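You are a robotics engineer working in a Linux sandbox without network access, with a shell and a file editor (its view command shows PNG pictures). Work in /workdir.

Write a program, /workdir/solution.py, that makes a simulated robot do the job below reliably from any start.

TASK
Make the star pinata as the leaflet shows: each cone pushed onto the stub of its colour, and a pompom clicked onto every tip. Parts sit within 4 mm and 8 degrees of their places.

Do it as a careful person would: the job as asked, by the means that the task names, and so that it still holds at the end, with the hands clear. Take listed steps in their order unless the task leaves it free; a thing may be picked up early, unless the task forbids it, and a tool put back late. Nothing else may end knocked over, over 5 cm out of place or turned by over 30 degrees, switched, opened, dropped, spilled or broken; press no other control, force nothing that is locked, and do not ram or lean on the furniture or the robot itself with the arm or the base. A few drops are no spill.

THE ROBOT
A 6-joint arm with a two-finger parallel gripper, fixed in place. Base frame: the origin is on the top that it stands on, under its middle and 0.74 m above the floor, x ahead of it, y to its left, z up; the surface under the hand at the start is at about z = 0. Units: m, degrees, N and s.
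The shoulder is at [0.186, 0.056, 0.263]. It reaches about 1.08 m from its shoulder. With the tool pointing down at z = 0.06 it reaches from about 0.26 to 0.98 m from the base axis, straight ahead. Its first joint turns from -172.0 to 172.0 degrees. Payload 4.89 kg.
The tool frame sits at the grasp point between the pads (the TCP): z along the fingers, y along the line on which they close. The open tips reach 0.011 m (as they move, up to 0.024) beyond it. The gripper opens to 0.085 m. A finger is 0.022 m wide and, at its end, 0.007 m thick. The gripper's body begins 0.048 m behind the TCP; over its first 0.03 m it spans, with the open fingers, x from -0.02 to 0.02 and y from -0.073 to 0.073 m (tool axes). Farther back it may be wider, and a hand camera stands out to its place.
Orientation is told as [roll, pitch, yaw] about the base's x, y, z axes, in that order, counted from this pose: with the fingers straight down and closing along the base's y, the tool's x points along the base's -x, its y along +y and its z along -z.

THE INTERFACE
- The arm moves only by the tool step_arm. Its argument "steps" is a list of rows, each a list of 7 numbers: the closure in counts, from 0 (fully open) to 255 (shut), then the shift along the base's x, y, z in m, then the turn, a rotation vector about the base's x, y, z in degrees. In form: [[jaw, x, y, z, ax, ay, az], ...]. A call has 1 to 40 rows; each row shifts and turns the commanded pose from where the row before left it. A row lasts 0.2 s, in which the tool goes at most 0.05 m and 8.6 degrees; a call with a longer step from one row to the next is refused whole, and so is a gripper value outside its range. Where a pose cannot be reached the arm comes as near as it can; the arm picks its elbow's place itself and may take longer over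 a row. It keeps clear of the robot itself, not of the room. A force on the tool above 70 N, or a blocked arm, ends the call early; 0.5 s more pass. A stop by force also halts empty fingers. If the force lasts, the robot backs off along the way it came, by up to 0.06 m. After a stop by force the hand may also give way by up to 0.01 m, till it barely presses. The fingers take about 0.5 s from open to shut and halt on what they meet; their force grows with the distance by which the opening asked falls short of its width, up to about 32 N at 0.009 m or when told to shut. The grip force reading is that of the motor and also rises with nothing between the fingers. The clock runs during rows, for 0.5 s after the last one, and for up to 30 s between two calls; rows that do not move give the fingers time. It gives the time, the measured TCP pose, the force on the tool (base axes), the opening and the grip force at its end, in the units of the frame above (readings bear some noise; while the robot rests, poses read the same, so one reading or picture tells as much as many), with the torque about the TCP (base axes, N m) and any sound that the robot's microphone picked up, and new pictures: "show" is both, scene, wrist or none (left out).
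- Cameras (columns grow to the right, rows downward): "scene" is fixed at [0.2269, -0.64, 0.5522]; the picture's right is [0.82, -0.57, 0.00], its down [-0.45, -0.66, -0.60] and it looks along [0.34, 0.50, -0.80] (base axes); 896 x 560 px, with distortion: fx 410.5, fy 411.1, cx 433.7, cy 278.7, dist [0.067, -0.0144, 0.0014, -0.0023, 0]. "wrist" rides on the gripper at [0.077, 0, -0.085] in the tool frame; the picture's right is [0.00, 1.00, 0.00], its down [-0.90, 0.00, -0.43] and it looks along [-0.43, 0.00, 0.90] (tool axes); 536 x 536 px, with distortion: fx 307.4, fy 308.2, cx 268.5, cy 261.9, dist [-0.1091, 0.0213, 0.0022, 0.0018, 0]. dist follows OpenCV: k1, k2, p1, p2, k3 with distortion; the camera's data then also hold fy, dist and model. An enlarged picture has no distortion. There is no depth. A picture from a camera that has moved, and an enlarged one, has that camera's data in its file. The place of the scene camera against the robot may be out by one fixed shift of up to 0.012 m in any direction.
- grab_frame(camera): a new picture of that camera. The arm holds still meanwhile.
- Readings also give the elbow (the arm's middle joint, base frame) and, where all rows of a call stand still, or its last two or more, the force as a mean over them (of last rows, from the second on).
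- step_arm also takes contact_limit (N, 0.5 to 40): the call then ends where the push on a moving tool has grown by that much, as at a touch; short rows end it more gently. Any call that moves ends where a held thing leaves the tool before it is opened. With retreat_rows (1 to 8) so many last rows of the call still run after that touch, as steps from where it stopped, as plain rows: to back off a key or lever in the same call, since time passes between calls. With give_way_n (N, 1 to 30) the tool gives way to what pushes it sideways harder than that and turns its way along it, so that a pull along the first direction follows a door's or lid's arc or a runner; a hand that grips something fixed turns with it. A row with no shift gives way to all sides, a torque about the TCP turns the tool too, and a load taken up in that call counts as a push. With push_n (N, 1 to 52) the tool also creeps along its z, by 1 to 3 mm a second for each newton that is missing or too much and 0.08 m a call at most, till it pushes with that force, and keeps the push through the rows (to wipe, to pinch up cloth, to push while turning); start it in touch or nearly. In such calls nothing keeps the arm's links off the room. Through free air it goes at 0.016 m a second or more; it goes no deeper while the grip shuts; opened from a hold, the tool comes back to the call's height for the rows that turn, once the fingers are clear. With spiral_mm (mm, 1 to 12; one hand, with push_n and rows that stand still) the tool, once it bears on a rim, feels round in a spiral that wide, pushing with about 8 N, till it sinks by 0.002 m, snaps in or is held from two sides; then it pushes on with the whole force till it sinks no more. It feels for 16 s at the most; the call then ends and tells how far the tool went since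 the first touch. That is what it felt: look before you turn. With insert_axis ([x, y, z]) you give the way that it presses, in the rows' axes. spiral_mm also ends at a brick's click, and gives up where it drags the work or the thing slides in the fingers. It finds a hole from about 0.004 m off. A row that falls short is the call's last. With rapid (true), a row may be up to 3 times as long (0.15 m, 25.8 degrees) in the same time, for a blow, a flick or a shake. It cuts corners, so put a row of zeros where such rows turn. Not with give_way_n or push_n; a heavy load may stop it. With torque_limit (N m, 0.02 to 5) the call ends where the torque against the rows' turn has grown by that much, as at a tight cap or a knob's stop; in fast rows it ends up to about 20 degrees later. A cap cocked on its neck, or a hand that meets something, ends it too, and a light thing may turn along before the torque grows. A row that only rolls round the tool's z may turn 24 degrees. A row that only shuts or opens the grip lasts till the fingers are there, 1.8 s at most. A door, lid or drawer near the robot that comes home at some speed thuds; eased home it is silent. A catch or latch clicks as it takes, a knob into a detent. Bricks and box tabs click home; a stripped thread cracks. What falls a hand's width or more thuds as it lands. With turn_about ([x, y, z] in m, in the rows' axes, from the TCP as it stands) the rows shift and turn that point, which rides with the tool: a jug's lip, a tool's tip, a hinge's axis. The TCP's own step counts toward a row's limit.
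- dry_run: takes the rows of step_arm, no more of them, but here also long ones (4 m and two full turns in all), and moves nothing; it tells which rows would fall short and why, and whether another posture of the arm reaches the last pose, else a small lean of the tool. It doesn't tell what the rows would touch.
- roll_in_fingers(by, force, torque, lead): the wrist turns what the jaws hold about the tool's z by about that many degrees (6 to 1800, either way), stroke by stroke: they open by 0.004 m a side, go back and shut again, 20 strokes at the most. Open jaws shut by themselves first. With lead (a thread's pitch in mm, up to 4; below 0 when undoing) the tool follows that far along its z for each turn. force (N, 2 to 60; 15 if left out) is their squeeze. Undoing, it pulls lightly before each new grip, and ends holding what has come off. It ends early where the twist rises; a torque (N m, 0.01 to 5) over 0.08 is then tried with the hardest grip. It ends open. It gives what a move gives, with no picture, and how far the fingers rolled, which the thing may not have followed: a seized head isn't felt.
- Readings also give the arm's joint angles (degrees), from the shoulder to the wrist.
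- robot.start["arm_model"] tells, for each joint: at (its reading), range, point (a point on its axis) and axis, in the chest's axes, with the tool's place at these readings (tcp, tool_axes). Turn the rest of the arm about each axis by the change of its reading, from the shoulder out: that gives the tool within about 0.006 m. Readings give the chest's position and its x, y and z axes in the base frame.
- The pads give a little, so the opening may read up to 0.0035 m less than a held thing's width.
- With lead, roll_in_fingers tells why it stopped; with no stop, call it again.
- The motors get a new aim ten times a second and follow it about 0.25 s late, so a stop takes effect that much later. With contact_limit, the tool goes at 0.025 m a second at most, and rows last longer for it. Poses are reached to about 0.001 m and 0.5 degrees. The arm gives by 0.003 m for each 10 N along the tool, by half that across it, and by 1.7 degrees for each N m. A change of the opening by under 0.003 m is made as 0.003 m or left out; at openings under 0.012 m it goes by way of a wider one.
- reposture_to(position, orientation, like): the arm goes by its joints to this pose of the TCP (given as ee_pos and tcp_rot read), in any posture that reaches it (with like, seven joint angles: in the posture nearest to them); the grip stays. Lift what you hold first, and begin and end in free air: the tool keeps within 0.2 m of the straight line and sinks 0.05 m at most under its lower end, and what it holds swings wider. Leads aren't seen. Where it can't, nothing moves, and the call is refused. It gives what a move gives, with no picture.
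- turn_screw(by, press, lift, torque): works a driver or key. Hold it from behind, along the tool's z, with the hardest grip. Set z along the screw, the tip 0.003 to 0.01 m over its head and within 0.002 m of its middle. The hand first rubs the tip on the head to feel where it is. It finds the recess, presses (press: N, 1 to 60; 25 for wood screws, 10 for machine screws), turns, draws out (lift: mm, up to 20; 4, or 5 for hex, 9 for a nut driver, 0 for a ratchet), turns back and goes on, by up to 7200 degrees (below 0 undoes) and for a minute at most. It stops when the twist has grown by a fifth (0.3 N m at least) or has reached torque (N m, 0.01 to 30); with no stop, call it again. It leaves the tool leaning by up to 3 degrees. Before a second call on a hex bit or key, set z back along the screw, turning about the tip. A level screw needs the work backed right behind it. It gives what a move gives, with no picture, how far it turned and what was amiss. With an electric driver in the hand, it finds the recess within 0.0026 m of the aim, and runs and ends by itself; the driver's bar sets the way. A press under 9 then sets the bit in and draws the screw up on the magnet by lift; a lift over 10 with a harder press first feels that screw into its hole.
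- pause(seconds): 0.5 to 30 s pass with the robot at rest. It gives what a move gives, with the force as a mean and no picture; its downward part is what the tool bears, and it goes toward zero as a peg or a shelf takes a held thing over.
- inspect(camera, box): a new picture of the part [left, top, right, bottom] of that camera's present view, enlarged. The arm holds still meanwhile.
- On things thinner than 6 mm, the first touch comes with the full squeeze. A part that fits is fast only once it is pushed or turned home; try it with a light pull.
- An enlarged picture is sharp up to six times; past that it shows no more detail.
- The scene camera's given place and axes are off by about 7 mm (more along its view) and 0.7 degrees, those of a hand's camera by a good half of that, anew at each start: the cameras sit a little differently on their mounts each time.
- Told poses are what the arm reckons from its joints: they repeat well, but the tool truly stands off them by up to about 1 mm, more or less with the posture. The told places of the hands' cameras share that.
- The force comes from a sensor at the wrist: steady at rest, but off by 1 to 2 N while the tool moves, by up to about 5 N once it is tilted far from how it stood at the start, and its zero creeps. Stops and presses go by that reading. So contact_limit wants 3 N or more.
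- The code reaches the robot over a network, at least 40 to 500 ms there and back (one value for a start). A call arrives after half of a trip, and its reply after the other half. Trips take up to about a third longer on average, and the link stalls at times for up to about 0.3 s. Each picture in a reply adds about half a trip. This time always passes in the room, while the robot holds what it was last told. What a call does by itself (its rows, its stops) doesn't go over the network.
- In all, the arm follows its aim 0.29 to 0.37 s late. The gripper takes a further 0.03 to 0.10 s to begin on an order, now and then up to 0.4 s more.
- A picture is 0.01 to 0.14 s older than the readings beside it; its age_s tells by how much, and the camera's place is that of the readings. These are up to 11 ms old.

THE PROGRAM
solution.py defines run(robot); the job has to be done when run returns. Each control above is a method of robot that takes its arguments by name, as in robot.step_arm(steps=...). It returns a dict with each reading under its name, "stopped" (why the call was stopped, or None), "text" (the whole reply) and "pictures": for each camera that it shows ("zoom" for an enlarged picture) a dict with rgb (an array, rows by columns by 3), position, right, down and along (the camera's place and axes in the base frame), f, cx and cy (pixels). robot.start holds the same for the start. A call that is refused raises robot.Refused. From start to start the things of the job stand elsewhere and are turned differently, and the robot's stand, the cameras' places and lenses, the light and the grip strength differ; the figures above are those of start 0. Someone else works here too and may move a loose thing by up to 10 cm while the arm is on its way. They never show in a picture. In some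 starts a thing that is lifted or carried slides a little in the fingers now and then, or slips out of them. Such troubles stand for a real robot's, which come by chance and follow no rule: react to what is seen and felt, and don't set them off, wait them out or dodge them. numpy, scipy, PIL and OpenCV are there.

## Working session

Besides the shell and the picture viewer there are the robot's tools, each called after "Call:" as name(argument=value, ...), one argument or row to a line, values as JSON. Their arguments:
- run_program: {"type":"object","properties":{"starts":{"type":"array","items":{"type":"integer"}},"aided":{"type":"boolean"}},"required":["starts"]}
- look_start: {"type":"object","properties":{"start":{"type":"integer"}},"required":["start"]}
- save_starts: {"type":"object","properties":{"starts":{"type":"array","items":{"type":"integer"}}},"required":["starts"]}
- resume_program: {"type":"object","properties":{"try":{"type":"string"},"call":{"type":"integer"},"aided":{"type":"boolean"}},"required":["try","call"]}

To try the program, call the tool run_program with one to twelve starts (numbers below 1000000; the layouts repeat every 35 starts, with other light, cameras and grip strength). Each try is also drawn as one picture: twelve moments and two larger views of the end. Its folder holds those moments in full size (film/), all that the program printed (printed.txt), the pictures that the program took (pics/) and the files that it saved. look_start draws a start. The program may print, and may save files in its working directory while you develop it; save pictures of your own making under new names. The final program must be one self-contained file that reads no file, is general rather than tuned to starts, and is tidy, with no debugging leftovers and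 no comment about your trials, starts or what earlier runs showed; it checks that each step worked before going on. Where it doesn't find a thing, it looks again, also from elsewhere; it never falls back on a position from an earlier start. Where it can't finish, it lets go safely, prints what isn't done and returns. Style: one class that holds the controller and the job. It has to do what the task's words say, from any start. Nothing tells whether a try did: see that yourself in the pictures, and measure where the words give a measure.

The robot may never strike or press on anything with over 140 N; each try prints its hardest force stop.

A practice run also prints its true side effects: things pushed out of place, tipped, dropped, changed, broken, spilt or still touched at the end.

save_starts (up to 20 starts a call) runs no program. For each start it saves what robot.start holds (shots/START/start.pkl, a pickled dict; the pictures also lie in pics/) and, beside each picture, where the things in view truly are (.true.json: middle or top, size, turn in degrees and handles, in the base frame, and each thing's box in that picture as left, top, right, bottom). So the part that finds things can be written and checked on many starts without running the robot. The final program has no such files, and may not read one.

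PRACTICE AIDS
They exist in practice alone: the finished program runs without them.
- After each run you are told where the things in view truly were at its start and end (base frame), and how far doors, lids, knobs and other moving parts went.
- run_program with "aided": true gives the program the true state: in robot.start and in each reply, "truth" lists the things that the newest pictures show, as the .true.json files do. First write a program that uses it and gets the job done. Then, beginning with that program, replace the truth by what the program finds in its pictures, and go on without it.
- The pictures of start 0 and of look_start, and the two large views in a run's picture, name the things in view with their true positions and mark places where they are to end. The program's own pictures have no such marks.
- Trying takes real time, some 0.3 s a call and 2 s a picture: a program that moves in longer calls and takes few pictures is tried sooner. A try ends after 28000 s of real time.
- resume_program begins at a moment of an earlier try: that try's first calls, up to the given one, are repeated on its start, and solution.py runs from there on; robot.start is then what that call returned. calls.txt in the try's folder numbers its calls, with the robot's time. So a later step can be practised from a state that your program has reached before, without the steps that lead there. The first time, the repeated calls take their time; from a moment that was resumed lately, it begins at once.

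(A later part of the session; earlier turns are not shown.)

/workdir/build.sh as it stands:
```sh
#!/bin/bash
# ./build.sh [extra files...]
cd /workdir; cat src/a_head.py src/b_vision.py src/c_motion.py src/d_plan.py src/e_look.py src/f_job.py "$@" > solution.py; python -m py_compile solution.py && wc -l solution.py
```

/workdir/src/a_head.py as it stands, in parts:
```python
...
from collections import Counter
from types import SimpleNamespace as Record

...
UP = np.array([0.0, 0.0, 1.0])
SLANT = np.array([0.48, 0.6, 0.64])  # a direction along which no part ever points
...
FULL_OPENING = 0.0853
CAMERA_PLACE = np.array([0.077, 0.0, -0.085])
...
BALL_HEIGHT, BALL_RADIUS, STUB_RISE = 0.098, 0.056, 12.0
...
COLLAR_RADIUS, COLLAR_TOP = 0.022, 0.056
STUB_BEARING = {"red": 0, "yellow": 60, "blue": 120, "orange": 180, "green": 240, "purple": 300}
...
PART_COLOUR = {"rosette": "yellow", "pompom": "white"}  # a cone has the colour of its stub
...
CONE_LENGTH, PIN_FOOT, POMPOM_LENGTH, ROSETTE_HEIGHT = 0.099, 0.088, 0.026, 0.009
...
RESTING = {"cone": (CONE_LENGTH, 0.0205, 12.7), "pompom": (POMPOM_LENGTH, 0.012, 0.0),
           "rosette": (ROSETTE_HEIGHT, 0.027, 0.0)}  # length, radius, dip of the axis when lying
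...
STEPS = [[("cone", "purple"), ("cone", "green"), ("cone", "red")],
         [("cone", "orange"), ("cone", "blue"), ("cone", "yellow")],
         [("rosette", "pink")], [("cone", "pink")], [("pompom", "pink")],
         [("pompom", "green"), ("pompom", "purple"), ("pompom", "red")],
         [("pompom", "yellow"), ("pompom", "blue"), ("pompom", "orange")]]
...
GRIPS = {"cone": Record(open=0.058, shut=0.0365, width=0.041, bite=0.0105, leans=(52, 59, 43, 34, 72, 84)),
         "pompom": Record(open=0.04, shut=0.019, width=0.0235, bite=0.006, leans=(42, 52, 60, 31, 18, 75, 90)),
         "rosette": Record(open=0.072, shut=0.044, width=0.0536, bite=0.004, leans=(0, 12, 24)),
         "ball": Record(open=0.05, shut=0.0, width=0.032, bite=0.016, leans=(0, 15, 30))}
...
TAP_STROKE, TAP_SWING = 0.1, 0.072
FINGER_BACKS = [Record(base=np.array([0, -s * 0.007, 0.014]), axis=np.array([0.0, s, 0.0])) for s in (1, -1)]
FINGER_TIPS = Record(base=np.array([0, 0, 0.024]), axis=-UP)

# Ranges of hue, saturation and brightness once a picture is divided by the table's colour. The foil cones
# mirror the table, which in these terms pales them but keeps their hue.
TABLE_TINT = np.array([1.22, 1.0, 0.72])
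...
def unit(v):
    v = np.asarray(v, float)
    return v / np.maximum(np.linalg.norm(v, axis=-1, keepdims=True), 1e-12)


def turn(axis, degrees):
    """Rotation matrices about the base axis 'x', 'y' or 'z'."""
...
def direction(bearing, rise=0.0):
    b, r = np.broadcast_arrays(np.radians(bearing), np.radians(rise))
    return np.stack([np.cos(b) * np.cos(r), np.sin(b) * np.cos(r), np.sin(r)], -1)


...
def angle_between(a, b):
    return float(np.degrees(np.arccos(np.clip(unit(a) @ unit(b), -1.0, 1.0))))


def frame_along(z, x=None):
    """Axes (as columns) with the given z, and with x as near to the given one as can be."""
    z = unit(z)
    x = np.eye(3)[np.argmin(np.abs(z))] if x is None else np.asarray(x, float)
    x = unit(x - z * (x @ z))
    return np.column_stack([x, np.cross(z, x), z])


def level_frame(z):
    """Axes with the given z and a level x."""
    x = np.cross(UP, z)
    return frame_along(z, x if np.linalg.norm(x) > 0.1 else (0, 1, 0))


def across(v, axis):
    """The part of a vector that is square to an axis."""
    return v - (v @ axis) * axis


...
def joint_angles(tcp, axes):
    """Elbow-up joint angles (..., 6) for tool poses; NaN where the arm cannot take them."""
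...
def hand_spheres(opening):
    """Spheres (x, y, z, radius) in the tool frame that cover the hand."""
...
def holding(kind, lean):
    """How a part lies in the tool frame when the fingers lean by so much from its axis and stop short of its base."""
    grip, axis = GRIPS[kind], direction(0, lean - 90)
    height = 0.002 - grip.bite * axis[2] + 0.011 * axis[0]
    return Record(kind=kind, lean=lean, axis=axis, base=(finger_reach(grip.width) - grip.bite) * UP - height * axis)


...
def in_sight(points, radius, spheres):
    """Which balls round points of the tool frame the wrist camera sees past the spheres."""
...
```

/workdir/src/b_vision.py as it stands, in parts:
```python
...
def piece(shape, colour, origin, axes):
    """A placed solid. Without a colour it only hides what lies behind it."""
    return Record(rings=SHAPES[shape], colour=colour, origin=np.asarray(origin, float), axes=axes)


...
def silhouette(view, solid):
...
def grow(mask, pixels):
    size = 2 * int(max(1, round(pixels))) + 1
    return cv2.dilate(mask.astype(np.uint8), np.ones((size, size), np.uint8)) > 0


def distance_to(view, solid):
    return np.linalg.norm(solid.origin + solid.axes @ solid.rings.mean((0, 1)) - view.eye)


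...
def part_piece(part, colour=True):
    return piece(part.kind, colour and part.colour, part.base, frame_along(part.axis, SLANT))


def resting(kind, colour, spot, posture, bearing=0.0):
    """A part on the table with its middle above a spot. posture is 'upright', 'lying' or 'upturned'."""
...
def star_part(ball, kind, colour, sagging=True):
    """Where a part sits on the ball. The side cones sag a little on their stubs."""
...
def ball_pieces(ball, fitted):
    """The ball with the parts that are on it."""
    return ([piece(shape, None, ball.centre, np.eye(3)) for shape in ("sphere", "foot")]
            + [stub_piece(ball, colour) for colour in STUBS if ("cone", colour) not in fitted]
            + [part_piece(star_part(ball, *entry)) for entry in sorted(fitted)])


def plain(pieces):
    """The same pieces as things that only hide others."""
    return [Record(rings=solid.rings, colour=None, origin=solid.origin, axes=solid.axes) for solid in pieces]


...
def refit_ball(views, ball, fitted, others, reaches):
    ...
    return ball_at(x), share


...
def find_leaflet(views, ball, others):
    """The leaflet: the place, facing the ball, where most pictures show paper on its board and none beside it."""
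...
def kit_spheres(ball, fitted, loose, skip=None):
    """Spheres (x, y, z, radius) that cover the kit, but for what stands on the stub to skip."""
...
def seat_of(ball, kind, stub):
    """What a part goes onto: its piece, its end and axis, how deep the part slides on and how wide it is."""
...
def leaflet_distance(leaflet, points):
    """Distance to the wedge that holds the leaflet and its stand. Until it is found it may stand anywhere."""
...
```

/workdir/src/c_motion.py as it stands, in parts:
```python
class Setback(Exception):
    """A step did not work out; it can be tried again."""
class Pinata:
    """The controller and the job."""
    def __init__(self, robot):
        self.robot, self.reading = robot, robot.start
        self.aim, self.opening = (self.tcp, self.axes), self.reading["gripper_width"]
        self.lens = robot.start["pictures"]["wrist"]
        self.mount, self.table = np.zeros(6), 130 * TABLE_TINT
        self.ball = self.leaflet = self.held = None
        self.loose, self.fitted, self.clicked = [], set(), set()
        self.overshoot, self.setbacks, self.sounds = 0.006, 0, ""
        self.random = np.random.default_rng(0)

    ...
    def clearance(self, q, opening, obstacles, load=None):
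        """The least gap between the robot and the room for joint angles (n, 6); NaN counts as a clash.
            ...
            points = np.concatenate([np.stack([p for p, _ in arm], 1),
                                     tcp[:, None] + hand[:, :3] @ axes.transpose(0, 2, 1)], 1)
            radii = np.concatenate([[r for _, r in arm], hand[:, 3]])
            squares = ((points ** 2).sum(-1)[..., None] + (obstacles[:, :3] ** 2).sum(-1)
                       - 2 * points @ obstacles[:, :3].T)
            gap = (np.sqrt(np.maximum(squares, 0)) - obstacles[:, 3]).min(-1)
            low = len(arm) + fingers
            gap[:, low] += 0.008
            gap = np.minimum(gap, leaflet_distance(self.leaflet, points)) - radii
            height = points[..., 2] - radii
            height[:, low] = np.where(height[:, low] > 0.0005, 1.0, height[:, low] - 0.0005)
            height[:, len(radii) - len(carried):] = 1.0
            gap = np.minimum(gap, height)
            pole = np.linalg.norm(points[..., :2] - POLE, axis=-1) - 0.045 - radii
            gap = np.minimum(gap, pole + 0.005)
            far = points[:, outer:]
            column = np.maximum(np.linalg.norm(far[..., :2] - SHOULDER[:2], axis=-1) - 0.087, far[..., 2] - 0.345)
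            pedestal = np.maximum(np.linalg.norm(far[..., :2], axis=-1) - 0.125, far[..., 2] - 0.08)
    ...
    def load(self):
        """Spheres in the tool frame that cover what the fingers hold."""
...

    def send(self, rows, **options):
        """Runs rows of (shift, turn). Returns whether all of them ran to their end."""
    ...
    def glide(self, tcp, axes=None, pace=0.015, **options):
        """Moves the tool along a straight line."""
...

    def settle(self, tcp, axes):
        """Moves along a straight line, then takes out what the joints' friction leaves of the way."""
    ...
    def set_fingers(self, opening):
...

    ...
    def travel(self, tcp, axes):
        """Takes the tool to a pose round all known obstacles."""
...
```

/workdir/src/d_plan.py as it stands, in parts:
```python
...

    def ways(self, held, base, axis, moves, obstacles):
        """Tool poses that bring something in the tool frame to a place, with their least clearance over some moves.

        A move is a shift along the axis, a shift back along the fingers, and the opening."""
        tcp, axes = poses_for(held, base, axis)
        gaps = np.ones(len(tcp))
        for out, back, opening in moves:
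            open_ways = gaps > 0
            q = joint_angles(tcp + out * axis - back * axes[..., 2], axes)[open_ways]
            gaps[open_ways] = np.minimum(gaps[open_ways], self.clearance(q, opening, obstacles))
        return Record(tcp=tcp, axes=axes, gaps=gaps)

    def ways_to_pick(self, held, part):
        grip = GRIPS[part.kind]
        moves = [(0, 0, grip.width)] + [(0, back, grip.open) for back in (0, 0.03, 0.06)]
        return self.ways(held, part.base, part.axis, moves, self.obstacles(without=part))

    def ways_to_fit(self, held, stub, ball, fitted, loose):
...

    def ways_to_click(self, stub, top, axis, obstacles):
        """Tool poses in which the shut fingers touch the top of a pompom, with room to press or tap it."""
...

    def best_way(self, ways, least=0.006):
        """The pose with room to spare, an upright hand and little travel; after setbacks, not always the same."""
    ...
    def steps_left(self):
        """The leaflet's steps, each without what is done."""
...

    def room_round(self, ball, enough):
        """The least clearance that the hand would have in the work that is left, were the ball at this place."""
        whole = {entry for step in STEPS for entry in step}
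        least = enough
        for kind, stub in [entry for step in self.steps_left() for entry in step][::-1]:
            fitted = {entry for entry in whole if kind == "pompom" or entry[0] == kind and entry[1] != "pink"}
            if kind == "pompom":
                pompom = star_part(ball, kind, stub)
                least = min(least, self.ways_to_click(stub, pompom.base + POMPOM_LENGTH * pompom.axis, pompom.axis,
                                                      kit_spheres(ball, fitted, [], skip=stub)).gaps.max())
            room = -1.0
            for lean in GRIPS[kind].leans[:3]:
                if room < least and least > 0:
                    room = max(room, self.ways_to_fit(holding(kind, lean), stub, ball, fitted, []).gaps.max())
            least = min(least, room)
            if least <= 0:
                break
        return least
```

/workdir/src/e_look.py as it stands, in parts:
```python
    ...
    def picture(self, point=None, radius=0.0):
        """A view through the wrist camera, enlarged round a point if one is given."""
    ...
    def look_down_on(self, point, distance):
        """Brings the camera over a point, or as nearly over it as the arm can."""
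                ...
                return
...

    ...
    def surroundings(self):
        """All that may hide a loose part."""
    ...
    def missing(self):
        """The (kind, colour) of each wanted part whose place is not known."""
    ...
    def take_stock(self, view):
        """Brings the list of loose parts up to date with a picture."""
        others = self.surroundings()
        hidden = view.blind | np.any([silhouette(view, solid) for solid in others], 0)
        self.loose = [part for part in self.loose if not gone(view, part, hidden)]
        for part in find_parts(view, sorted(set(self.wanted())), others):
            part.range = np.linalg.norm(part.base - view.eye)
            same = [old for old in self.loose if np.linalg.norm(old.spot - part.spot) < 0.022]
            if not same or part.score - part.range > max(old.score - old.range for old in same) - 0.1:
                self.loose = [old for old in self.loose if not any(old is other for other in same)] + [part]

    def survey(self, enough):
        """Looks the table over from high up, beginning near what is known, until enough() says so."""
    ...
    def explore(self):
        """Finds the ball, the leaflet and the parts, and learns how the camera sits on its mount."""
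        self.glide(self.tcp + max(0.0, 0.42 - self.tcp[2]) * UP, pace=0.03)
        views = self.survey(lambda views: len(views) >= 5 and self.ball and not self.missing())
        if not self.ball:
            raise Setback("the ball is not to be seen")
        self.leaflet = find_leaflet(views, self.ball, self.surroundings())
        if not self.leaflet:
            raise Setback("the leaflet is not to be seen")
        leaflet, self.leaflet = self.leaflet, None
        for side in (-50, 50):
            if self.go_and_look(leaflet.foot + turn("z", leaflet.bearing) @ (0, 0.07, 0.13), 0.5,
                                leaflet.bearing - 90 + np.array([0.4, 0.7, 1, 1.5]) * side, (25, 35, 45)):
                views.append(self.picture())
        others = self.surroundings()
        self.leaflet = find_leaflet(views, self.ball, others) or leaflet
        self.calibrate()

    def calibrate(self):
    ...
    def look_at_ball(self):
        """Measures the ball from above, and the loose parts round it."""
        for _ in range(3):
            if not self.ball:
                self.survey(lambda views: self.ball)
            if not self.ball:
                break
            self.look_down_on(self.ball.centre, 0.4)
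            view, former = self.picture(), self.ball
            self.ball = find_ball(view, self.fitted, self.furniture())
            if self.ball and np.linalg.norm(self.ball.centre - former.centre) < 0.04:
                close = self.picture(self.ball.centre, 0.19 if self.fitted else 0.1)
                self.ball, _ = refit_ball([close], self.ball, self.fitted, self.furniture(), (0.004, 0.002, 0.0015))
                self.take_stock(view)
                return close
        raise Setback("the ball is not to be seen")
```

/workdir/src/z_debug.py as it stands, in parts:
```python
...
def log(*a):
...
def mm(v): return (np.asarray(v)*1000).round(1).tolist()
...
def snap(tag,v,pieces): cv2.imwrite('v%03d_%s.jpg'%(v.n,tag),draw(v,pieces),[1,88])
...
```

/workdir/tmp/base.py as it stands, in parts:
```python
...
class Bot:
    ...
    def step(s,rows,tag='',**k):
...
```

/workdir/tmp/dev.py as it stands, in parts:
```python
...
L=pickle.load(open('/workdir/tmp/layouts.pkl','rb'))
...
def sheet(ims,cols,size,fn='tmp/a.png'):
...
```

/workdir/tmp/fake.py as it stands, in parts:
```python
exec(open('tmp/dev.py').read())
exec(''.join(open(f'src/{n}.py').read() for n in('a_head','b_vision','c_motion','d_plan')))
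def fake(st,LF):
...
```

View /workdir/tmp/a.png

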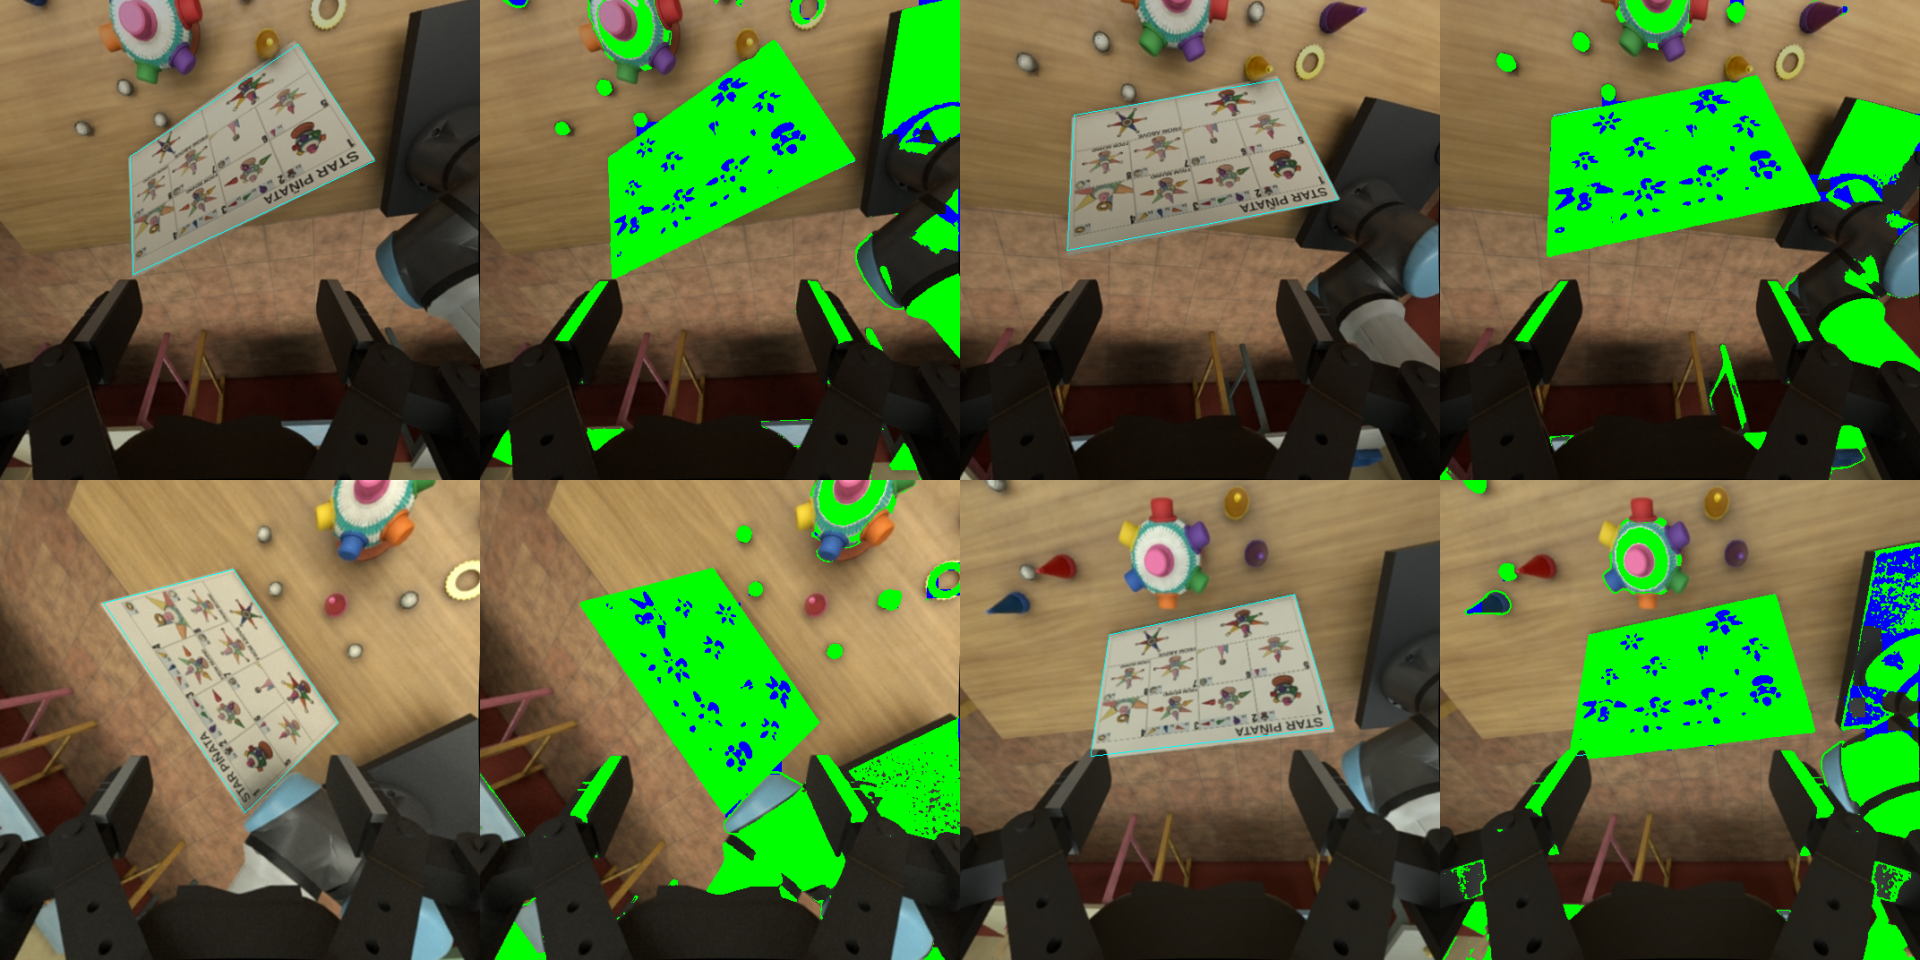

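```bash
cd /workdir; cat > src/f_job.py <<'EOF'
    # ------------------------------------------------------------------ handling

    def held_piece(self):
        tcp, axes = self.tcp, self.axes
        return piece(self.held.kind, self.held.colour, tcp + axes @ self.held.base,
                     frame_along(axes @ self.held.axis, SLANT))

    def fingers_hold(self, kind):
        return -0.004 < self.reading["gripper_width"] - GRIPS[kind].width < 0.003

    def pick(self, part, held):
        """Takes a loose part off the table."""
        grip, (length, radius, _) = GRIPS[part.kind], RESTING[part.kind]
        tcp, axes = self.best_way(self.ways_to_pick(held, part, self.obstacles(without=part)))
        self.opening = grip.open
        self.travel(tcp - 0.06 * axes[:, 2], axes)
        view = self.picture(part.base + 0.4 * length * part.axis, max(0.6 * length, radius) + 0.015)
        seen, share = refit([view], part, self.surroundings(), (0.008, 0.004, 0.002, 0.0015))
        self.loose = [other for other in self.loose if other is not part]
        if share < 0.45 or np.linalg.norm(seen.spot - part.spot) > 0.012:
            raise Setback(f"the {part.kind} is not where it was")
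        self.loose.append(Record(**{**vars(part), **vars(seen)}))
        tcp = tcp + seen.base - part.base
        self.glide(tcp - 0.06 * axes[:, 2], axes)
        try:
            self.settle(tcp, axes)
            self.set_fingers(grip.shut)
            if not self.fingers_hold(part.kind):
                raise Setback(f"the fingers have missed the {part.kind}")
        except Setback:
            self.let_go(grip.open)
            raise
        self.loose.pop()
        self.held = Record(kind=part.kind, colour=part.colour, lean=held.lean, tries=0, axis=self.axes.T @ seen.axis,
                           base=self.axes.T @ (seen.base - self.tcp) * (1, 0, 1))
        self.glide(self.aim[0] + 0.02 * UP)
        self.measure_held()

    def let_go(self, opening):
        """Opens the fingers and draws them back."""
        self.held = None
        self.set_fingers(opening)
        self.glide(self.aim[0] - 0.04 * self.aim[1][:, 2], pace=0.008)

    def measure_held(self):
        """Sees how the part lies in the fingers."""
        held, (length, radius, _) = self.held, RESTING[self.held.kind]
        solid = self.held_piece()
        view = self.picture(solid.origin + 0.5 * length * solid.axes[:, 2], max(0.35 * length, radius) + 0.008)
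        pivot = solid.origin + min(0.014, length / 2) * solid.axes[:, 2]
        solid, share = fit_piece([view], solid, pivot, [], (0.003, 0.0005, 6.0 if held.kind == "cone" else 0.3),
                                 (0.005, 0.0025, 0.0012))
        if share < 0.4:
            held.tries = HELD_TRIES
            raise Setback(f"the {held.kind} does not lie in the fingers as it should")
        held.base, held.axis = self.axes.T @ (solid.origin - self.tcp), self.axes.T @ solid.axes[:, 2]

    def free_spots(self, near, room):
        """Points of the table that have room round them, the nearest to a point first."""
        spots = near * (1, 1, 0) + np.pad(np.mgrid[-0.3:0.31:0.02, -0.3:0.31:0.02].reshape(2, -1).T, ((0, 0), (0, 1)))
        hull = cv2.convexHull(1000 * np.array(self.ground, np.float32))
        inside = np.array([cv2.pointPolygonTest(hull, 1000 * spot[:2], True) for spot in spots]) / 1000
        spots = spots[(inside > room - 0.008) & (leaflet_distance(self.leaflet, spots) > room)]
        return spots[np.argsort(np.linalg.norm(spots - near * (1, 1, 0), axis=1))]

    def set_down(self, stub=None):
        """Stands the held part on a free spot; given a stub, on one where it can be gripped the way that stub needs."""
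        held, obstacles = self.held, self.obstacles()
        grips = [holding(held.kind, lean) for lean in GRIPS[held.kind].leans[:4]] if stub else []
        grips = [grip for grip in grips if self.ways_to_fit(grip, stub, self.ball, self.fitted, self.loose).gaps.max() > 0.006]
        for spot in self.free_spots(self.tcp, 0.04)[::2]:
            part = resting(held.kind, held.colour, spot, "upright" if held.lean < 65 else "lying")
            if (np.linalg.norm(obstacles[:, :2] - spot[:2], axis=1) - obstacles[:, 3]).min() < 0.05:
                continue
            ways = self.ways_to_pick(held, part, obstacles)
            if ways.gaps.max() > 0.008 and (not grips or any(self.ways_to_pick(grip, part, obstacles).gaps.max() > 0.012
                                                             for grip in grips)):
                break
        else:
            raise Setback(f"there is no spot to set the {held.kind} down")
        tcp, axes = self.best_way(ways)
        self.travel(tcp + 0.03 * UP, axes)
        self.glide(tcp - 0.001 * UP, axes, pace=0.002, contact_limit=4.0)
        self.let_go(GRIPS[held.kind].open)
        part.score, part.range = 0.0, 1.0
        self.loose.append(part)

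    def sight_poses(self, tcp, axes, seat):
        """Two places near the pose of fitting from which the camera sees a seat from either side."""
        out, side, bearing = (grid.reshape(-1, 1) for grid in np.meshgrid(
            (0.02, 0.04, 0.06, 0.09), (0.04, 0.06, 0.08, 0.1), np.arange(0, 360, 20)))
        places = tcp + out * seat.axis + side * direction(bearing[:, 0]) @ level_frame(seat.axis).T
        spheres = np.vstack([hand_spheres(self.reading["gripper_width"]), self.load()])
        fine = np.all([in_sight((seat.end - depth * seat.axis - places) @ axes, seat.radius, spheres)
                       for depth in (0.0, 0.015)], 0)
        q = joint_angles(places, np.broadcast_to(axes, (len(places), 3, 3)))
        fine[fine] = self.clearance(q[fine], self.opening, self.obstacles(), self.load()) > 0.008
        places = places[fine]
        lines = places + axes @ CAMERA_PLACE - seat.end
        slant = np.degrees(np.arccos(unit(lines) @ seat.axis))
        single = np.minimum(slant, 28) - 100 * np.linalg.norm(lines, axis=1)
        apart = np.degrees(np.arccos(np.clip(unit(lines) @ unit(lines).T, -1, 1)))
        if not len(places) or apart.max() < 15:
            raise Setback("the camera cannot get a view")
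        pair = np.argmax(np.where(apart >= 15, np.minimum(apart, 50) + single + single[:, None], -np.inf))
        return sorted(places[list(divmod(pair, len(places)))], key=lambda place: np.linalg.norm(place - self.tcp))

    def measure_seat(self, stub, tcp, axes):
        """The end and the axis of the stub or pin that the held part goes onto, seen with the hand turned as it
        will be then, so that the camera's errors are the same for both."""
        seat, views = seat_of(self.ball, self.held.kind, stub), []
        for place in self.sight_poses(tcp, axes, seat):
            self.travel(place, axes)
            views.append(self.picture(seat.end - 0.01 * seat.axis, 0.036))
            views[-1].blind |= grow(silhouette(views[-1], self.held_piece()), 12)
        others = [solid for solid in ball_pieces(self.ball, self.fitted) if solid.colour != stub]
        solid, share = fit_piece(views, seat.piece, seat.end, plain(others),
                                 (0.004, 0.003, 3.0 if self.held.kind == "pompom" else 0.7), (0.007, 0.004, 0.002, 0.001))
        seat.axis = solid.axes[:, 2]
        seat.end, expected = solid.origin + seat.length * seat.axis, seat.end
        if share < 0.5 or np.linalg.norm(seat.end - expected) > 0.012:
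            raise Setback("the ball is not where it was")
        return seat

    def slide_on(self, tcp, axes, seat, limit):
        """Pushes the held part on from the pose in which it meets its seat, giving way sideways, until it is home
        or meets the limit (N). Returns how deep it went."""
        self.settle(tcp + 0.004 * seat.axis, axes)
        zero, line = self.rest(), tcp
        while (tcp - self.tcp) @ seat.axis < seat.depth + 0.002:
            moved = self.glide(self.aim[0] - 0.0012 * seat.axis + 0.6 * across(line - self.tcp, seat.axis))
            force = self.rest() - zero
            if not moved or force @ seat.axis > limit or np.linalg.norm(force) > 15 or "snap" in self.sounds:
                break
            line = line + 0.0002 * across(force, seat.axis) * (np.linalg.norm(force) > 0.5)
        return (tcp - self.tcp) @ seat.axis

    def fit(self, stub):
        """Puts the held part on the ball."""
        held = self.held
        held.tries += 1
        tcp, axes = self.best_way(self.ways_to_fit(held, stub, self.ball, self.fitted, self.loose))
        seat = self.measure_seat(stub, tcp, axes)
        self.measure_held()
        if angle_between(axes @ held.axis, seat.axis) > 5:
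            raise Setback(f"the {held.kind} has turned in the fingers")
        tcp = seat.end - axes @ held.base
        self.travel(tcp + 0.025 * seat.axis, axes)
        self.sounds = ""
        offsets = [np.zeros(3)] + list(0.0014 * direction(np.arange(30, 360, 60)) @ level_frame(seat.axis).T)
        for offset in offsets if held.kind == "pompom" else offsets[:1]:
            depth = self.slide_on(tcp + offset, axes, seat, 5.0 if stub == "pink" else 2.2)
            if depth > seat.depth - 0.004:
                self.fitted.add((held.kind, stub))
                self.clicked |= {stub} if "snap" in self.sounds else set()
                return self.let_go(GRIPS[held.kind].open)
            self.glide(self.aim[0] + (depth + 0.005) * seat.axis, pace=0.003)
        self.glide(self.aim[0] + 0.02 * seat.axis)
        raise Setback(f"the {held.kind} does not go on")

    def click(self, stub):
        """Clicks home a pompom that sits on its pin."""
        pompom = star_part(self.ball, "pompom", stub)
        axis = pompom.axis
        tcp, axes = self.best_way(self.ways_to_click(stub, pompom.base + POMPOM_LENGTH * axis, axis,
                                                     self.obstacles(skip=stub)), least=0.003)
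        self.opening, self.sounds = 0.0, ""
        if stub == "pink":
            self.travel(tcp + 0.03 * axis, axes)
            self.settle(tcp + 0.005 * axis, axes)
            zero = self.rest()
            for _ in range(25):
                self.glide(self.aim[0] - 0.001 * axis)
                if (self.rest() - zero) @ axis > 46 or "snap" in self.sounds:
                    break
            self.glide(tcp + 0.03 * axis, axes)
        else:
            start = tcp + (TAP_SWING - self.overshoot) * axis
            self.travel(start, axes)
            self.settle(start, axes)
            self.send([np.append(way * TAP_STROKE * axis, np.zeros(3)) for way in (-1, 1, 0)], rapid=True)
        if "snap" not in self.sounds:
            self.overshoot = min(self.overshoot + 0.003, 0.022)
            raise Setback("the pompom has not clicked")
        self.clicked.add(stub)

    def move_ball(self):
        """Takes the ball by its top stub to the nearest place where there is room to work all round it."""
        ball, best = self.ball, (self.room_round(self.ball, 0.014), None)
        spots = np.array([part.spot for part in self.loose] + [(9.0, 9.0)])
        needed = np.array([0.112 if part.kind == "cone" else 0.095 for part in self.loose] + [0.0])
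        goals = [Record(centre=spot + BALL_HEIGHT * UP, bearing=ball.bearing + twist)
                 for spot in [ball.centre * (1, 1, 0), *self.free_spots(ball.centre, 0.053)[:220]]
                 for twist in (0, -10, 10, -20, 20)
                 if (np.linalg.norm(spots - spot[:2], axis=1) > needed).all()
                 and (np.linalg.norm(spots - (spot + ball.centre)[:2] / 2, axis=1) > needed - 0.012).all()]
        for goal in goals:
            room = self.room_round(goal, 0.014, best[0])
            if room > best[0] + 0.002:
                best = (room, goal)
            if room >= 0.014:
                break
        goal = best[1]
        if goal is None:
            return False
        grip, moves = GRIPS["ball"], [(0, back, GRIPS["ball"].open) for back in (0, 0.05)]
        for lean in grip.leans:
            ways, ends = (self.ways(holding("ball", lean), place.centre + COLLAR_TOP * UP, UP, moves,
                                    kit_spheres(place, self.fitted, self.loose, skip="pink")) for place in (ball, goal))
            shift = -round((goal.bearing - ball.bearing) / 10)
            swing = joint_angles(ways.tcp, ways.axes) - np.roll(joint_angles(ends.tcp, ends.axes), shift, 0)
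            ways.gaps = np.where(np.abs(swing).max(1) < 90, np.minimum(ways.gaps, np.roll(ends.gaps, shift)), -1.0)
            if ways.gaps.max() > 0.004:
                break
        tcp, axes = self.best_way(ways, least=0.002)
        twist = turn("z", goal.bearing - ball.bearing)
        end = goal.centre + twist @ (tcp - ball.centre)
        self.opening = grip.open
        self.travel(tcp - 0.06 * axes[:, 2], axes)
        seen, share = refit_ball([self.picture(ball.centre + COLLAR_TOP * UP, 0.07)], ball, self.fitted, [], (0.006, 0.003))
        if share < 0.4 or np.linalg.norm(seen.centre - ball.centre) > 0.006:
            raise Setback("the ball is not where it was")
        try:
            self.settle(tcp, axes)
            self.set_fingers(grip.shut)
            if not (self.fingers_hold("ball") and self.glide(tcp + 0.005 * UP, pace=0.002)
                    and self.glide(end + 0.005 * UP, twist @ axes, pace=0.006)):
                raise Setback("the ball did not come along")
            self.glide(end, twist @ axes, pace=0.0015)
            self.ball = goal
        finally:
            self.let_go(grip.open)
        return True

    # ------------------------------------------------------------------ the job

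    def check_star(self, view):
        """Strikes off the parts that a picture of the ball shows not to be on it."""
        pieces = {entry: part_piece(star_part(self.ball, *entry)) for entry in self.fitted}
        for (kind, stub), solid in pieces.items():
            nearer = [other for other in pieces.values() if distance_to(view, other) < distance_to(view, solid)]
            hidden = sum((silhouette(view, other) for other in nearer), view.blind.astype(np.uint8)) > 0
            body = (silhouette(view, solid) > 0)
            shown = body & ~hidden
            if shown.sum() > 0.3 * body.sum() > 0 and view.masks[solid.colour][shown].mean() < GONE_BELOW[kind]:
                self.fitted.discard((kind, stub))
                self.clicked -= {stub} if kind == "pompom" else set()

    def choose(self, step):
        """The stub of a step, the loose part and the grip that leave the most room to pick and to fit."""
        kind, options = step[0][0], []
        for rank, lean in enumerate(GRIPS[kind].leans):
            held, picks = holding(kind, lean), {}
            for _, stub in step:
                room = self.ways_to_fit(held, stub, self.ball, self.fitted, self.loose).gaps.max()
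                for index, part in enumerate(self.loose):
                    if (part.kind, part.colour) == (kind, PART_COLOUR.get(kind, stub)):
                        if index not in picks:
                            picks[index] = self.ways_to_pick(held, part, self.obstacles(without=part)).gaps.max()
                        if picks[index] >= 0.006:
                            merit = min(room, picks[index], 0.016) - 0.002 * rank if room >= 0.006 else picks[index] - 9
                            options.append((merit + 0.01 * part.score / 10, stub, part, held))
            if options and max(option[0] for option in options) > 0.014 - 0.002 * rank:
                break
        if not options:
            raise Setback(f"no {kind} can be reached")
        return max(options, key=lambda option: option[0])[1:]

    def advance(self):
        """Does the next thing that is to be done. Returns whether there was any."""
        if not self.explored:
            self.explore()
        if self.held and not self.fingers_hold(self.held.kind):
            self.held = None
        if self.held and self.held.tries >= HELD_TRIES:
            self.set_down()
        self.check_star(self.look_at_ball())
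        steps = self.steps_left()
        if not steps:
            return False
        unclicked = [stub for kind, stub in steps[0] if (kind, stub) in self.fitted]
        if self.held:
            stubs = [stub for kind, stub in steps[0] if (kind, stub) not in self.fitted
                     and (kind, PART_COLOUR.get(kind, stub)) == (self.held.kind, self.held.colour)]
            self.fit(self.target) if self.target in stubs else self.set_down()
        elif unclicked:
            self.click(unclicked[0])
        elif not (("rosette", "pink") not in self.fitted and self.room_round(self.ball, 0.009) < 0.009 and self.move_ball()):
            self.fetch(steps[0])
        return True

    def fetch(self, step):
        """Finds a part of a step, picks it up and fits it."""
        needed = {(kind, PART_COLOUR.get(kind, stub)) for kind, stub in step}
        if not needed & {(part.kind, part.colour) for part in self.loose} or self.setbacks > 2:
            self.survey(lambda views: not needed & set(self.missing()))
        stub, part, held = self.choose(step)
        if part.range > 0.5 or part.time < self.reading["time"] - 15:
            self.look_down_on(part.base, 0.36)
            self.take_stock(self.picture())
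            stub, part, held = self.choose(step)
        self.pick(part, held)
        self.target = stub
        if self.ways_to_fit(self.held, stub, self.ball, self.fitted, self.loose).gaps.max() < 0.006:
            self.set_down(stub)
        else:
            self.fit(stub)

    def make(self):
        """Works through the leaflet, trying again after setbacks as long as there is progress."""
        most, reason = 0, "it took too many tries"
        for _ in range(120):
            try:
                if not self.advance():
                    return
            except Setback as setback:
                self.setbacks, reason = self.setbacks + 1, setback
            if len(self.fitted) + len(self.clicked) > most:
                most, self.setbacks = len(self.fitted) + len(self.clicked), 0
            if self.setbacks > 9:
                break
        if self.held:
            try:
                self.set_down()
            except Setback:
                self.glide(self.tcp * (1, 1, 0), pace=0.004, contact_limit=4.0)
                self.let_go(FULL_OPENING)
        print(f"Not finished, as {reason}. Not done:",
              ", ".join(f"{kind} on {stub}" for step in self.steps_left() for kind, stub in step))


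def run(robot):
    Pinata(robot).make()
EOF
python - <<'EOF'
s=open('/workdir/src/a_head.py').read()
s=s.replace('''FINGER_TIPS = Record(base=np.array([0, 0, 0.024]), axis=-UP)
''','''FINGER_TIPS = Record(base=np.array([0, 0, 0.024]), axis=-UP)
HELD_TRIES = 3  # after so many tries with one grip, the part is set down and taken anew
GONE_BELOW = {"cone": 0.3, "rosette": 0.15, "pompom": 0.2}  # share of a fitted part's outline that has its colour
''')
open('/workdir/src/a_head.py','w').write(s)
s=open('/workdir/src/c_motion.py').read()
s=s.replace('''        self.ball = self.leaflet = self.held = None
        self.loose, self.fitted, self.clicked = [], set(), set()
''','''        self.ball = self.leaflet = self.held = self.target = None
        self.loose, self.ground, self.fitted, self.clicked, self.explored = [], [], set(), set(), False
''')
s=s.replace('''            gap = np.minimum(gap, leaflet_distance(self.leaflet, points)) - radii
''','''            paper = leaflet_distance(self.leaflet, points)
            paper[:, 0], paper[:, 3:7] = 1.0, paper[:, 3:7] + 0.025
            gap = np.minimum(gap, paper) - radii
''')
open('/workdir/src/c_motion.py','w').write(s)
s=open('/workdir/src/d_plan.py').read()
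s=s.replace('''    def ways_to_pick(self, held, part):''','''    def ways_to_pick(self, held, part, obstacles):''').replace('moves, self.obstacles(without=part))','moves, obstacles)')
a=s.index('    def room_round')
s=s[:a]+'''    def room_round(self, ball, enough, hopeless=0.0):
        """The least clearance that the hand would have in the work that is left, were the ball at this place.

        It is not told beyond what is enough, nor worked out further once it is hopeless."""
        whole = {entry for step in STEPS for entry in step}
        arms = {("cone", stub) for stub in STUB_BEARING}
        left = [entry for step in self.steps_left() for entry in step]
        tips = [star_part(ball, kind, stub) for kind, stub in left if kind == "pompom"]
        needs = [[partial(self.ways_to_click, tip.stub, tip.base + POMPOM_LENGTH * tip.axis, tip.axis,
                          kit_spheres(ball, whole, [], skip=tip.stub))] for tip in tips]
        needs += [[partial(self.ways_to_fit, holding(kind, lean), stub, ball, whole if kind == "pompom" else arms, [])
                   for lean in GRIPS[kind].leans[:3]] for kind, stub in left[::-1]]
        needs += [[partial(self.ways_to_pick, holding(part.kind, lean), part, kit_spheres(ball, arms, []))
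                   for lean in GRIPS[part.kind].leans[:5]]
                  for part in self.loose if np.linalg.norm(part.spot - ball.centre[:2]) < 0.2]
        least = enough
        for options in needs:
            room = -1.0
            for ways in options:
                room = max(room, ways().gaps.max()) if room < least else room
            least = min(least, room)
            if least <= max(hopeless, 0.0):
                break
        return least

'''
open('/workdir/src/d_plan.py','w').write(s)
s=open('/workdir/src/a_head.py').read()
s=s.replace('from types import','from functools import partial\nfrom types import')
open('/workdir/src/a_head.py','w').write(s)
s=open('/workdir/src/e_look.py').read()
s=s.replace('''            part.range = np.linalg.norm(part.base - view.eye)
            same = [old for old in self.loose if np.linalg.norm(old.spot - part.spot) < 0.022]
''','''            part.range, part.time = np.linalg.norm(part.base - view.eye), self.reading["time"]
            same = [old for old in self.loose if np.linalg.norm(old.spot - part.spot)
                    < 0.85 * (RESTING[old.kind][1] + RESTING[part.kind][1])]
''')
s=s.replace('''        self.leaflet = find_leaflet(views, self.ball, others) or leaflet
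        self.calibrate()
''','''        self.leaflet = find_leaflet(views[-2:], self.ball, others) or leaflet
        self.calibrate()
        corners = self.leaflet.foot + [(-0.2, 0, 0), (0.2, 0, 0), (0, 0.15, 0)] @ turn("z", self.leaflet.bearing).T
        self.ground = [point[:2] for point in (*corners, *(self.ball.centre + 0.053 * direction(range(0, 360, 30))))]
        self.ground += [part.spot + step[:2] for part in self.loose for step in 0.02 * direction(range(0, 360, 90))]
        self.explored = True
''')
s=s.replace('self.look_down_on(self.ball.centre, 0.4)','self.look_down_on(self.ball.centre, 0.44)')
open('/workdir/src/e_look.py','w').write(s)
s=open('/workdir/src/f_job.py').read()
s=s.replace('part.score, part.range = 0.0, 1.0','part.score, part.range, part.time = 0.0, 1.0, 0.0')
open('/workdir/src/f_job.py','w').write(s)
EOF
cat >> src/z_debug.py <<'EOF'
def wrap(name,before=None,after=None):
    f=getattr(Pinata,name)
    def g(s,*a,**k):
        if before: log(name,before(s,*a,**k))
        r=f(s,*a,**k)
        if after: log(name,'->',after(s,r,*a,**k))
        return r
    setattr(Pinata,name,g)
_fit_piece=fit_piece
def fit_piece(views,solid,pivot,others,spread,reaches):
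    r,share=_fit_piece(views,solid,pivot,others,spread,reaches); l=solid.axes.T@(pivot-solid.origin)
    log('  fit_piece',solid.colour,[v.n for v in views],'shift',mm(r.origin+r.axes@l-pivot),'tilt %.1f share %.2f'%(angle_between(r.axes[:,2],solid.axes[:,2]),share))
    for v in views: snap('piece',v,[r])
    return r,share
_refit=refit
def refit(views,part,others,reaches):
    r,share=_refit(views,part,others,reaches)
    if len(reaches)==4: log('  refit',views[0].n,mm(r.spot-part.spot),'share %.2f'%share); snap('part',views[0],[part_piece(r)])
    return r,share
wrap('explore',after=lambda s,r:(mm(s.mount[:3]),s.mount[3:].round(2),'leaflet',s.leaflet.foot[:2].round(3),round(s.leaflet.bearing),len(s.loose),s.missing()))
wrap('look_at_ball',after=lambda s,r:(r.n,mm(s.ball.centre[:2]),round(float(s.ball.bearing)%360,1),snap('ball',r,ball_pieces(s.ball,s.fitted)) or len(s.loose)))
wrap('pick',before=lambda s,p,h:(p.kind,p.colour,p.posture,mm(p.spot),h.lean),after=lambda s,r,p,h:(s.reading['gripper_width'],s.reading['grip_force']))
wrap('fit',before=lambda s,stub:(s.held.kind,stub)); wrap('set_down',before=lambda s,*a:a); wrap('survey',before=lambda s,e:s.missing())
wrap('click',before=lambda s,stub:(stub,s.overshoot)); wrap('move_ball',before=lambda s:'',after=lambda s,r:(r,mm(s.ball.centre[:2]),round(s.ball.bearing%360)))
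_rest=Pinata.rest; TR=[]
def rest(s): F=_rest(s); TR.append((s.tcp,F)); return F
Pinata.rest=rest
_slide=Pinata.slide_on
def slide_on(s,tcp,axes,seat,limit):
    TR.clear(); d=_slide(s,tcp,axes,seat,limit); F0=TR[0][1]
    log('  slide %.1f/%.1f'%(d*1e3,seat.depth*1e3),' '.join('%.0f:%.1f/%.1f'%(1e3*(tcp-p)@seat.axis,(F-F0)@seat.axis,np.linalg.norm(across(F-F0,seat.axis))) for p,F in TR if np.linalg.norm(F-F0)>0.6),'lat',mm(np.linalg.norm(across(tcp-s.tcp,seat.axis)))); return d
Pinata.slide_on=slide_on
_check=Pinata.check_star
def check_star(s,v):
    f=set(s.fitted); _check(s,v)
    if f!=s.fitted: log('STRUCK OFF',f-s.fitted)
Pinata.check_star=check_star
_run=run
def run(robot):
    t=time.process_time()
    try: _run(robot)
    finally:
        s=ME[0]; L=open('log.txt').read(); print('fitted',len(s.fitted),'clicked',len(s.clicked),'setbacks',L.count('SETBACK'),'pics',COUNT[0],'cpu %.0f'%(time.process_time()-t))
EOF
./build.sh src/z_debug.py
sed -i "s/'c_motion','d_plan'/'c_motion','d_plan','e_look','f_job'/" tmp/fake.py
```

```text
1572 solution.py
```

Call:
run_program(
  starts=[21],
)

```text
start 21: the program ran to its end; ended at 1108 s after 757 calls; force stops 0; side effects: none; picture: runs/021_start21/film.png
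truly, at the start (base frame, m): pinata ball middle [0.441, -0.381, 0.092], turned -21.0 degrees; red cone middle [0.778, -0.323, 0.05], turned -110.0 degrees; yellow cone middle [0.33, -0.077, 0.05], turned 149.0 degrees; blue cone middle [0.668, -0.397, 0.05], turned 4.0 degrees; orange cone middle [0.352, -0.204, 0.05], turned -135.0 degrees; green cone middle [0.536, -0.126, 0.05], turned -64.0 degrees; purple cone middle [0.54, -0.228, 0.05], turned -107.0 degrees; pink cone middle [0.668, -0.251, 0.05], turned -105.0 degrees; gold rosette middle [0.428, -0.08, 0.005], turned -102.0 degrees; white pompom middle [0.192, -0.27, 0.013], turned -114.0 degrees; white pompom middle [0.416, -0.239, 0.013], turned -171.0 degrees; white pompom middle [0.658, -0.335, 0.013], turned 168.0 degrees; white pompom middle [0.883, -0.174, 0.013], turned -119.0 degrees; white pompom middle [0.805, -0.42, 0.013], turned 57.0 degrees; white pompom middle [0.641, -0.188, 0.013], turned 79.0 degrees; white pompom middle [0.945, -0.074, 0.013], turned -18.0 degrees
truly, at the end (base frame, m): pinata ball middle [0.445, -0.359, 0.092], turned -2.0 degrees; red cone middle [0.55, -0.364, 0.117], turned 77.0 degrees; yellow cone middle [0.33, -0.077, 0.05], turned 149.0 degrees; blue cone middle [0.668, -0.397, 0.05], turned 4.0 degrees; orange cone middle [0.352, -0.204, 0.05], turned -135.0 degrees; green cone middle [0.305, -0.321, 0.05], turned 175.0 degrees; purple cone middle [0.575, -0.341, 0.05], turned -67.0 degrees; pink cone middle [0.668, -0.251, 0.05], turned -105.0 degrees; gold rosette middle [0.428, -0.08, 0.005], turned -102.0 degrees; white pompom middle [0.192, -0.27, 0.013], turned -114.0 degrees; white pompom middle [0.416, -0.239, 0.013], turned -171.0 degrees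; white pompom middle [0.658, -0.335, 0.013], turned 168.0 degrees; white pompom middle [0.883, -0.174, 0.013], turned -119.0 degrees; white pompom middle [0.805, -0.42, 0.013], turned 57.0 degrees; white pompom middle [0.641, -0.188, 0.013], turned 79.0 degrees; white pompom middle [0.945, -0.074, 0.013], turned -18.0 degrees
Not finished, as the cone does not go on. Not done: cone on purple, cone on green, cone on red, cone on orange, cone on blue, cone on yellow, rosette on pink, cone on pink, pompom on pink, pompom on green, pompom on purple, pompom on red, pompom on yellow, pompom on blue, pompom on orange
fitted 0 clicked 0 setbacks 11 pics 127 cpu 116
```

```bash
cd /workdir; cut -c1-230 runs/021_start21/log.txt | head -48
```

```text
[1] survey [('cone', 'purple'), ('cone', 'green'), ('cone', 'red'), ('cone', 'orange'), ('cone', 'blue'), ('cone', 'yellow'), ('rosette', 'yellow'), ('cone', 'pink'), ('pompom', 'white'), ('pompom', 'white'), ('pompom', 'white'), 
[39] look_at_ball -> (9, [438.5, -381.8], 339.2, 15)
[69] explore -> ([-2.0, 0.4, -3.2], array([0.44, 0.13, 0.16]), 'leaflet', array([ 0.617, -0.008]), 2, 15, [])
[75] look_at_ball -> (18, [441.7, -380.7], 339.1, 15)
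[80] pick ('cone', 'red', 'upright', [778.9, -322.0], 52)
[87]   refit 20 [0.7, 0.1] share 0.88
[93]   fit_piece red [21] shift [0.8, 0.2, 0.2] tilt 1.2 share 0.88
[93] pick -> (0.0393, 11.9)
[93] fit ('cone', 'red')
[107]   fit_piece red [22, 23] shift [0.3, -1.1, 0.8] tilt 0.3 share 0.92
[108]   fit_piece red [24] shift [-0.1, -1.2, -0.7] tilt 0.4 share 0.91
[129]   slide 3.4/20.0 -3:-0.2/0.6 -1:0.3/0.9 -1:-0.1/0.9 2:0.1/0.7 3:1.6/0.8 3:2.7/2.1 lat 0.8
[131] SETBACK the cone does not go on ['advance:1451', 'fetch:1469', 'g:1534', 'fit:1321']
[137] look_at_ball -> (26, [441.9, -380.6], 339.1, 14)
[137] fit ('cone', 'red')
[145]   fit_piece red [27, 28] shift [0.7, -2.4, 1.5] tilt 0.2 share 0.79
[146]   fit_piece red [29] shift [0.2, 0.1, 0.1] tilt 0.1 share 0.98
[200]   slide 21.6/20.0 5:2.1/1.6 6:0.4/0.7 7:0.5/0.3 10:0.8/0.5 12:0.5/1.2 17:0.6/0.4 18:0.2/0.6 19:0.4/0.6 20:0.7/0.4 22:3.2/1.4 lat 1.2
[208] look_at_ball -> (31, [442.2, -380.7], 338.8, 14)
[212] pick ('cone', 'green', 'upright', [536.5, -124.9], 52)
[219]   refit 33 [0.9, -1.0] share 0.84
[229]   fit_piece green [34] shift [0.6, -0.3, 0.1] tilt 1.4 share 0.98
[229] pick -> (0.04, 13.4)
[229] fit ('cone', 'green')
[240]   fit_piece green [35, 36] shift [0.7, -0.2, -0.5] tilt 0.3 share 0.81
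[241]   fit_piece green [37] shift [-0.2, -0.1, -0.5] tilt 0.1 share 1.00
[257]   slide -0.8/20.0 -1:1.5/0.3 -1:4.5/2.0 lat 0.7
[260] SETBACK the cone does not go on ['advance:1451', 'fetch:1469', 'g:1534', 'fit:1321']
[266] look_at_ball -> (39, [442.1, -381.3], 338.9, 12)
[266] fit ('cone', 'green')
[274]   fit_piece green [40, 41] shift [0.7, 0.4, 0.1] tilt 0.4 share 0.90
[276]   fit_piece green [42] shift [0.1, -0.2, 0.1] tilt 0.2 share 1.00
[290]   slide -1.0/20.0 -2:1.6/0.8 -1:2.8/1.4 lat 0.4
[292] SETBACK the cone does not go on ['make:1476', 'advance:1447', 'g:1534', 'fit:1321']
[299] look_at_ball -> (44, [442.2, -380.8], 338.9, 12)
[299] fit ('cone', 'green')
[307]   fit_piece green [45, 46] shift [-1.6, -0.4, 1.3] tilt 0.4 share 0.82
[308]   fit_piece green [47] shift [-0.3, 0.2, -0.1] tilt 0.1 share 1.00
[327]   slide 2.3/20.0 -1:-0.2/0.6 2:0.5/0.9 2:2.9/1.6 lat 0.3
[330] SETBACK the cone does not go on ['make:1476', 'advance:1447', 'g:1534', 'fit:1321']
[330] set_down ()
[340] CUT stopped in row 16: the force on the tool changed by as much as was asked; the commanded pose now lies on the row's line, as far along as the tool got ['wrist_force: [-0.3, -0.7, 1.0]', 'gripper_width: 0.04', 'grip_force:
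[350] look_at_ball -> (49, [442.2, -380.8], 338.9, 14)
[350] survey []
[358] pick ('cone', 'purple', 'upright', [541.1, -226.6], 52)
[366]   refit 52 [0.2, -0.2] share 0.85
[373]   fit_piece purple [53] shift [1.2, 0.8, 0.2] tilt 1.6 share 0.97
[373] pick -> (0.0396, 12.1)
```

```bash
cd /workdir; cat > tmp/sh.py <<'EOF'
import sys,glob; exec(open('/workdir/tmp/dev.py').read())
run,cols,size=sys.argv[1],int(sys.argv[2]),int(sys.argv[3]); ims=[]
for n in sys.argv[4:]:
    f=glob.glob(f'/workdir/runs/{run}/v{int(n):03d}_*.jpg'); ims.append(cv2.imread(f[0]) if f else cv2.imdecode(pickle.load(open(f'/workdir/runs/{run}/v{int(n):03d}.pkl','rb'))['rgb'],1)[:,:,::-1].copy()); cv2.putText(ims[-1],n,(5,25),0,.8,(0,255,255),2)
sheet(ims,cols,size,'/workdir/tmp/a.png')
EOF
python tmp/sh.py 021_start21 4 440 20 21 22 23 33 37 35 36
```

```text
(no output)
```

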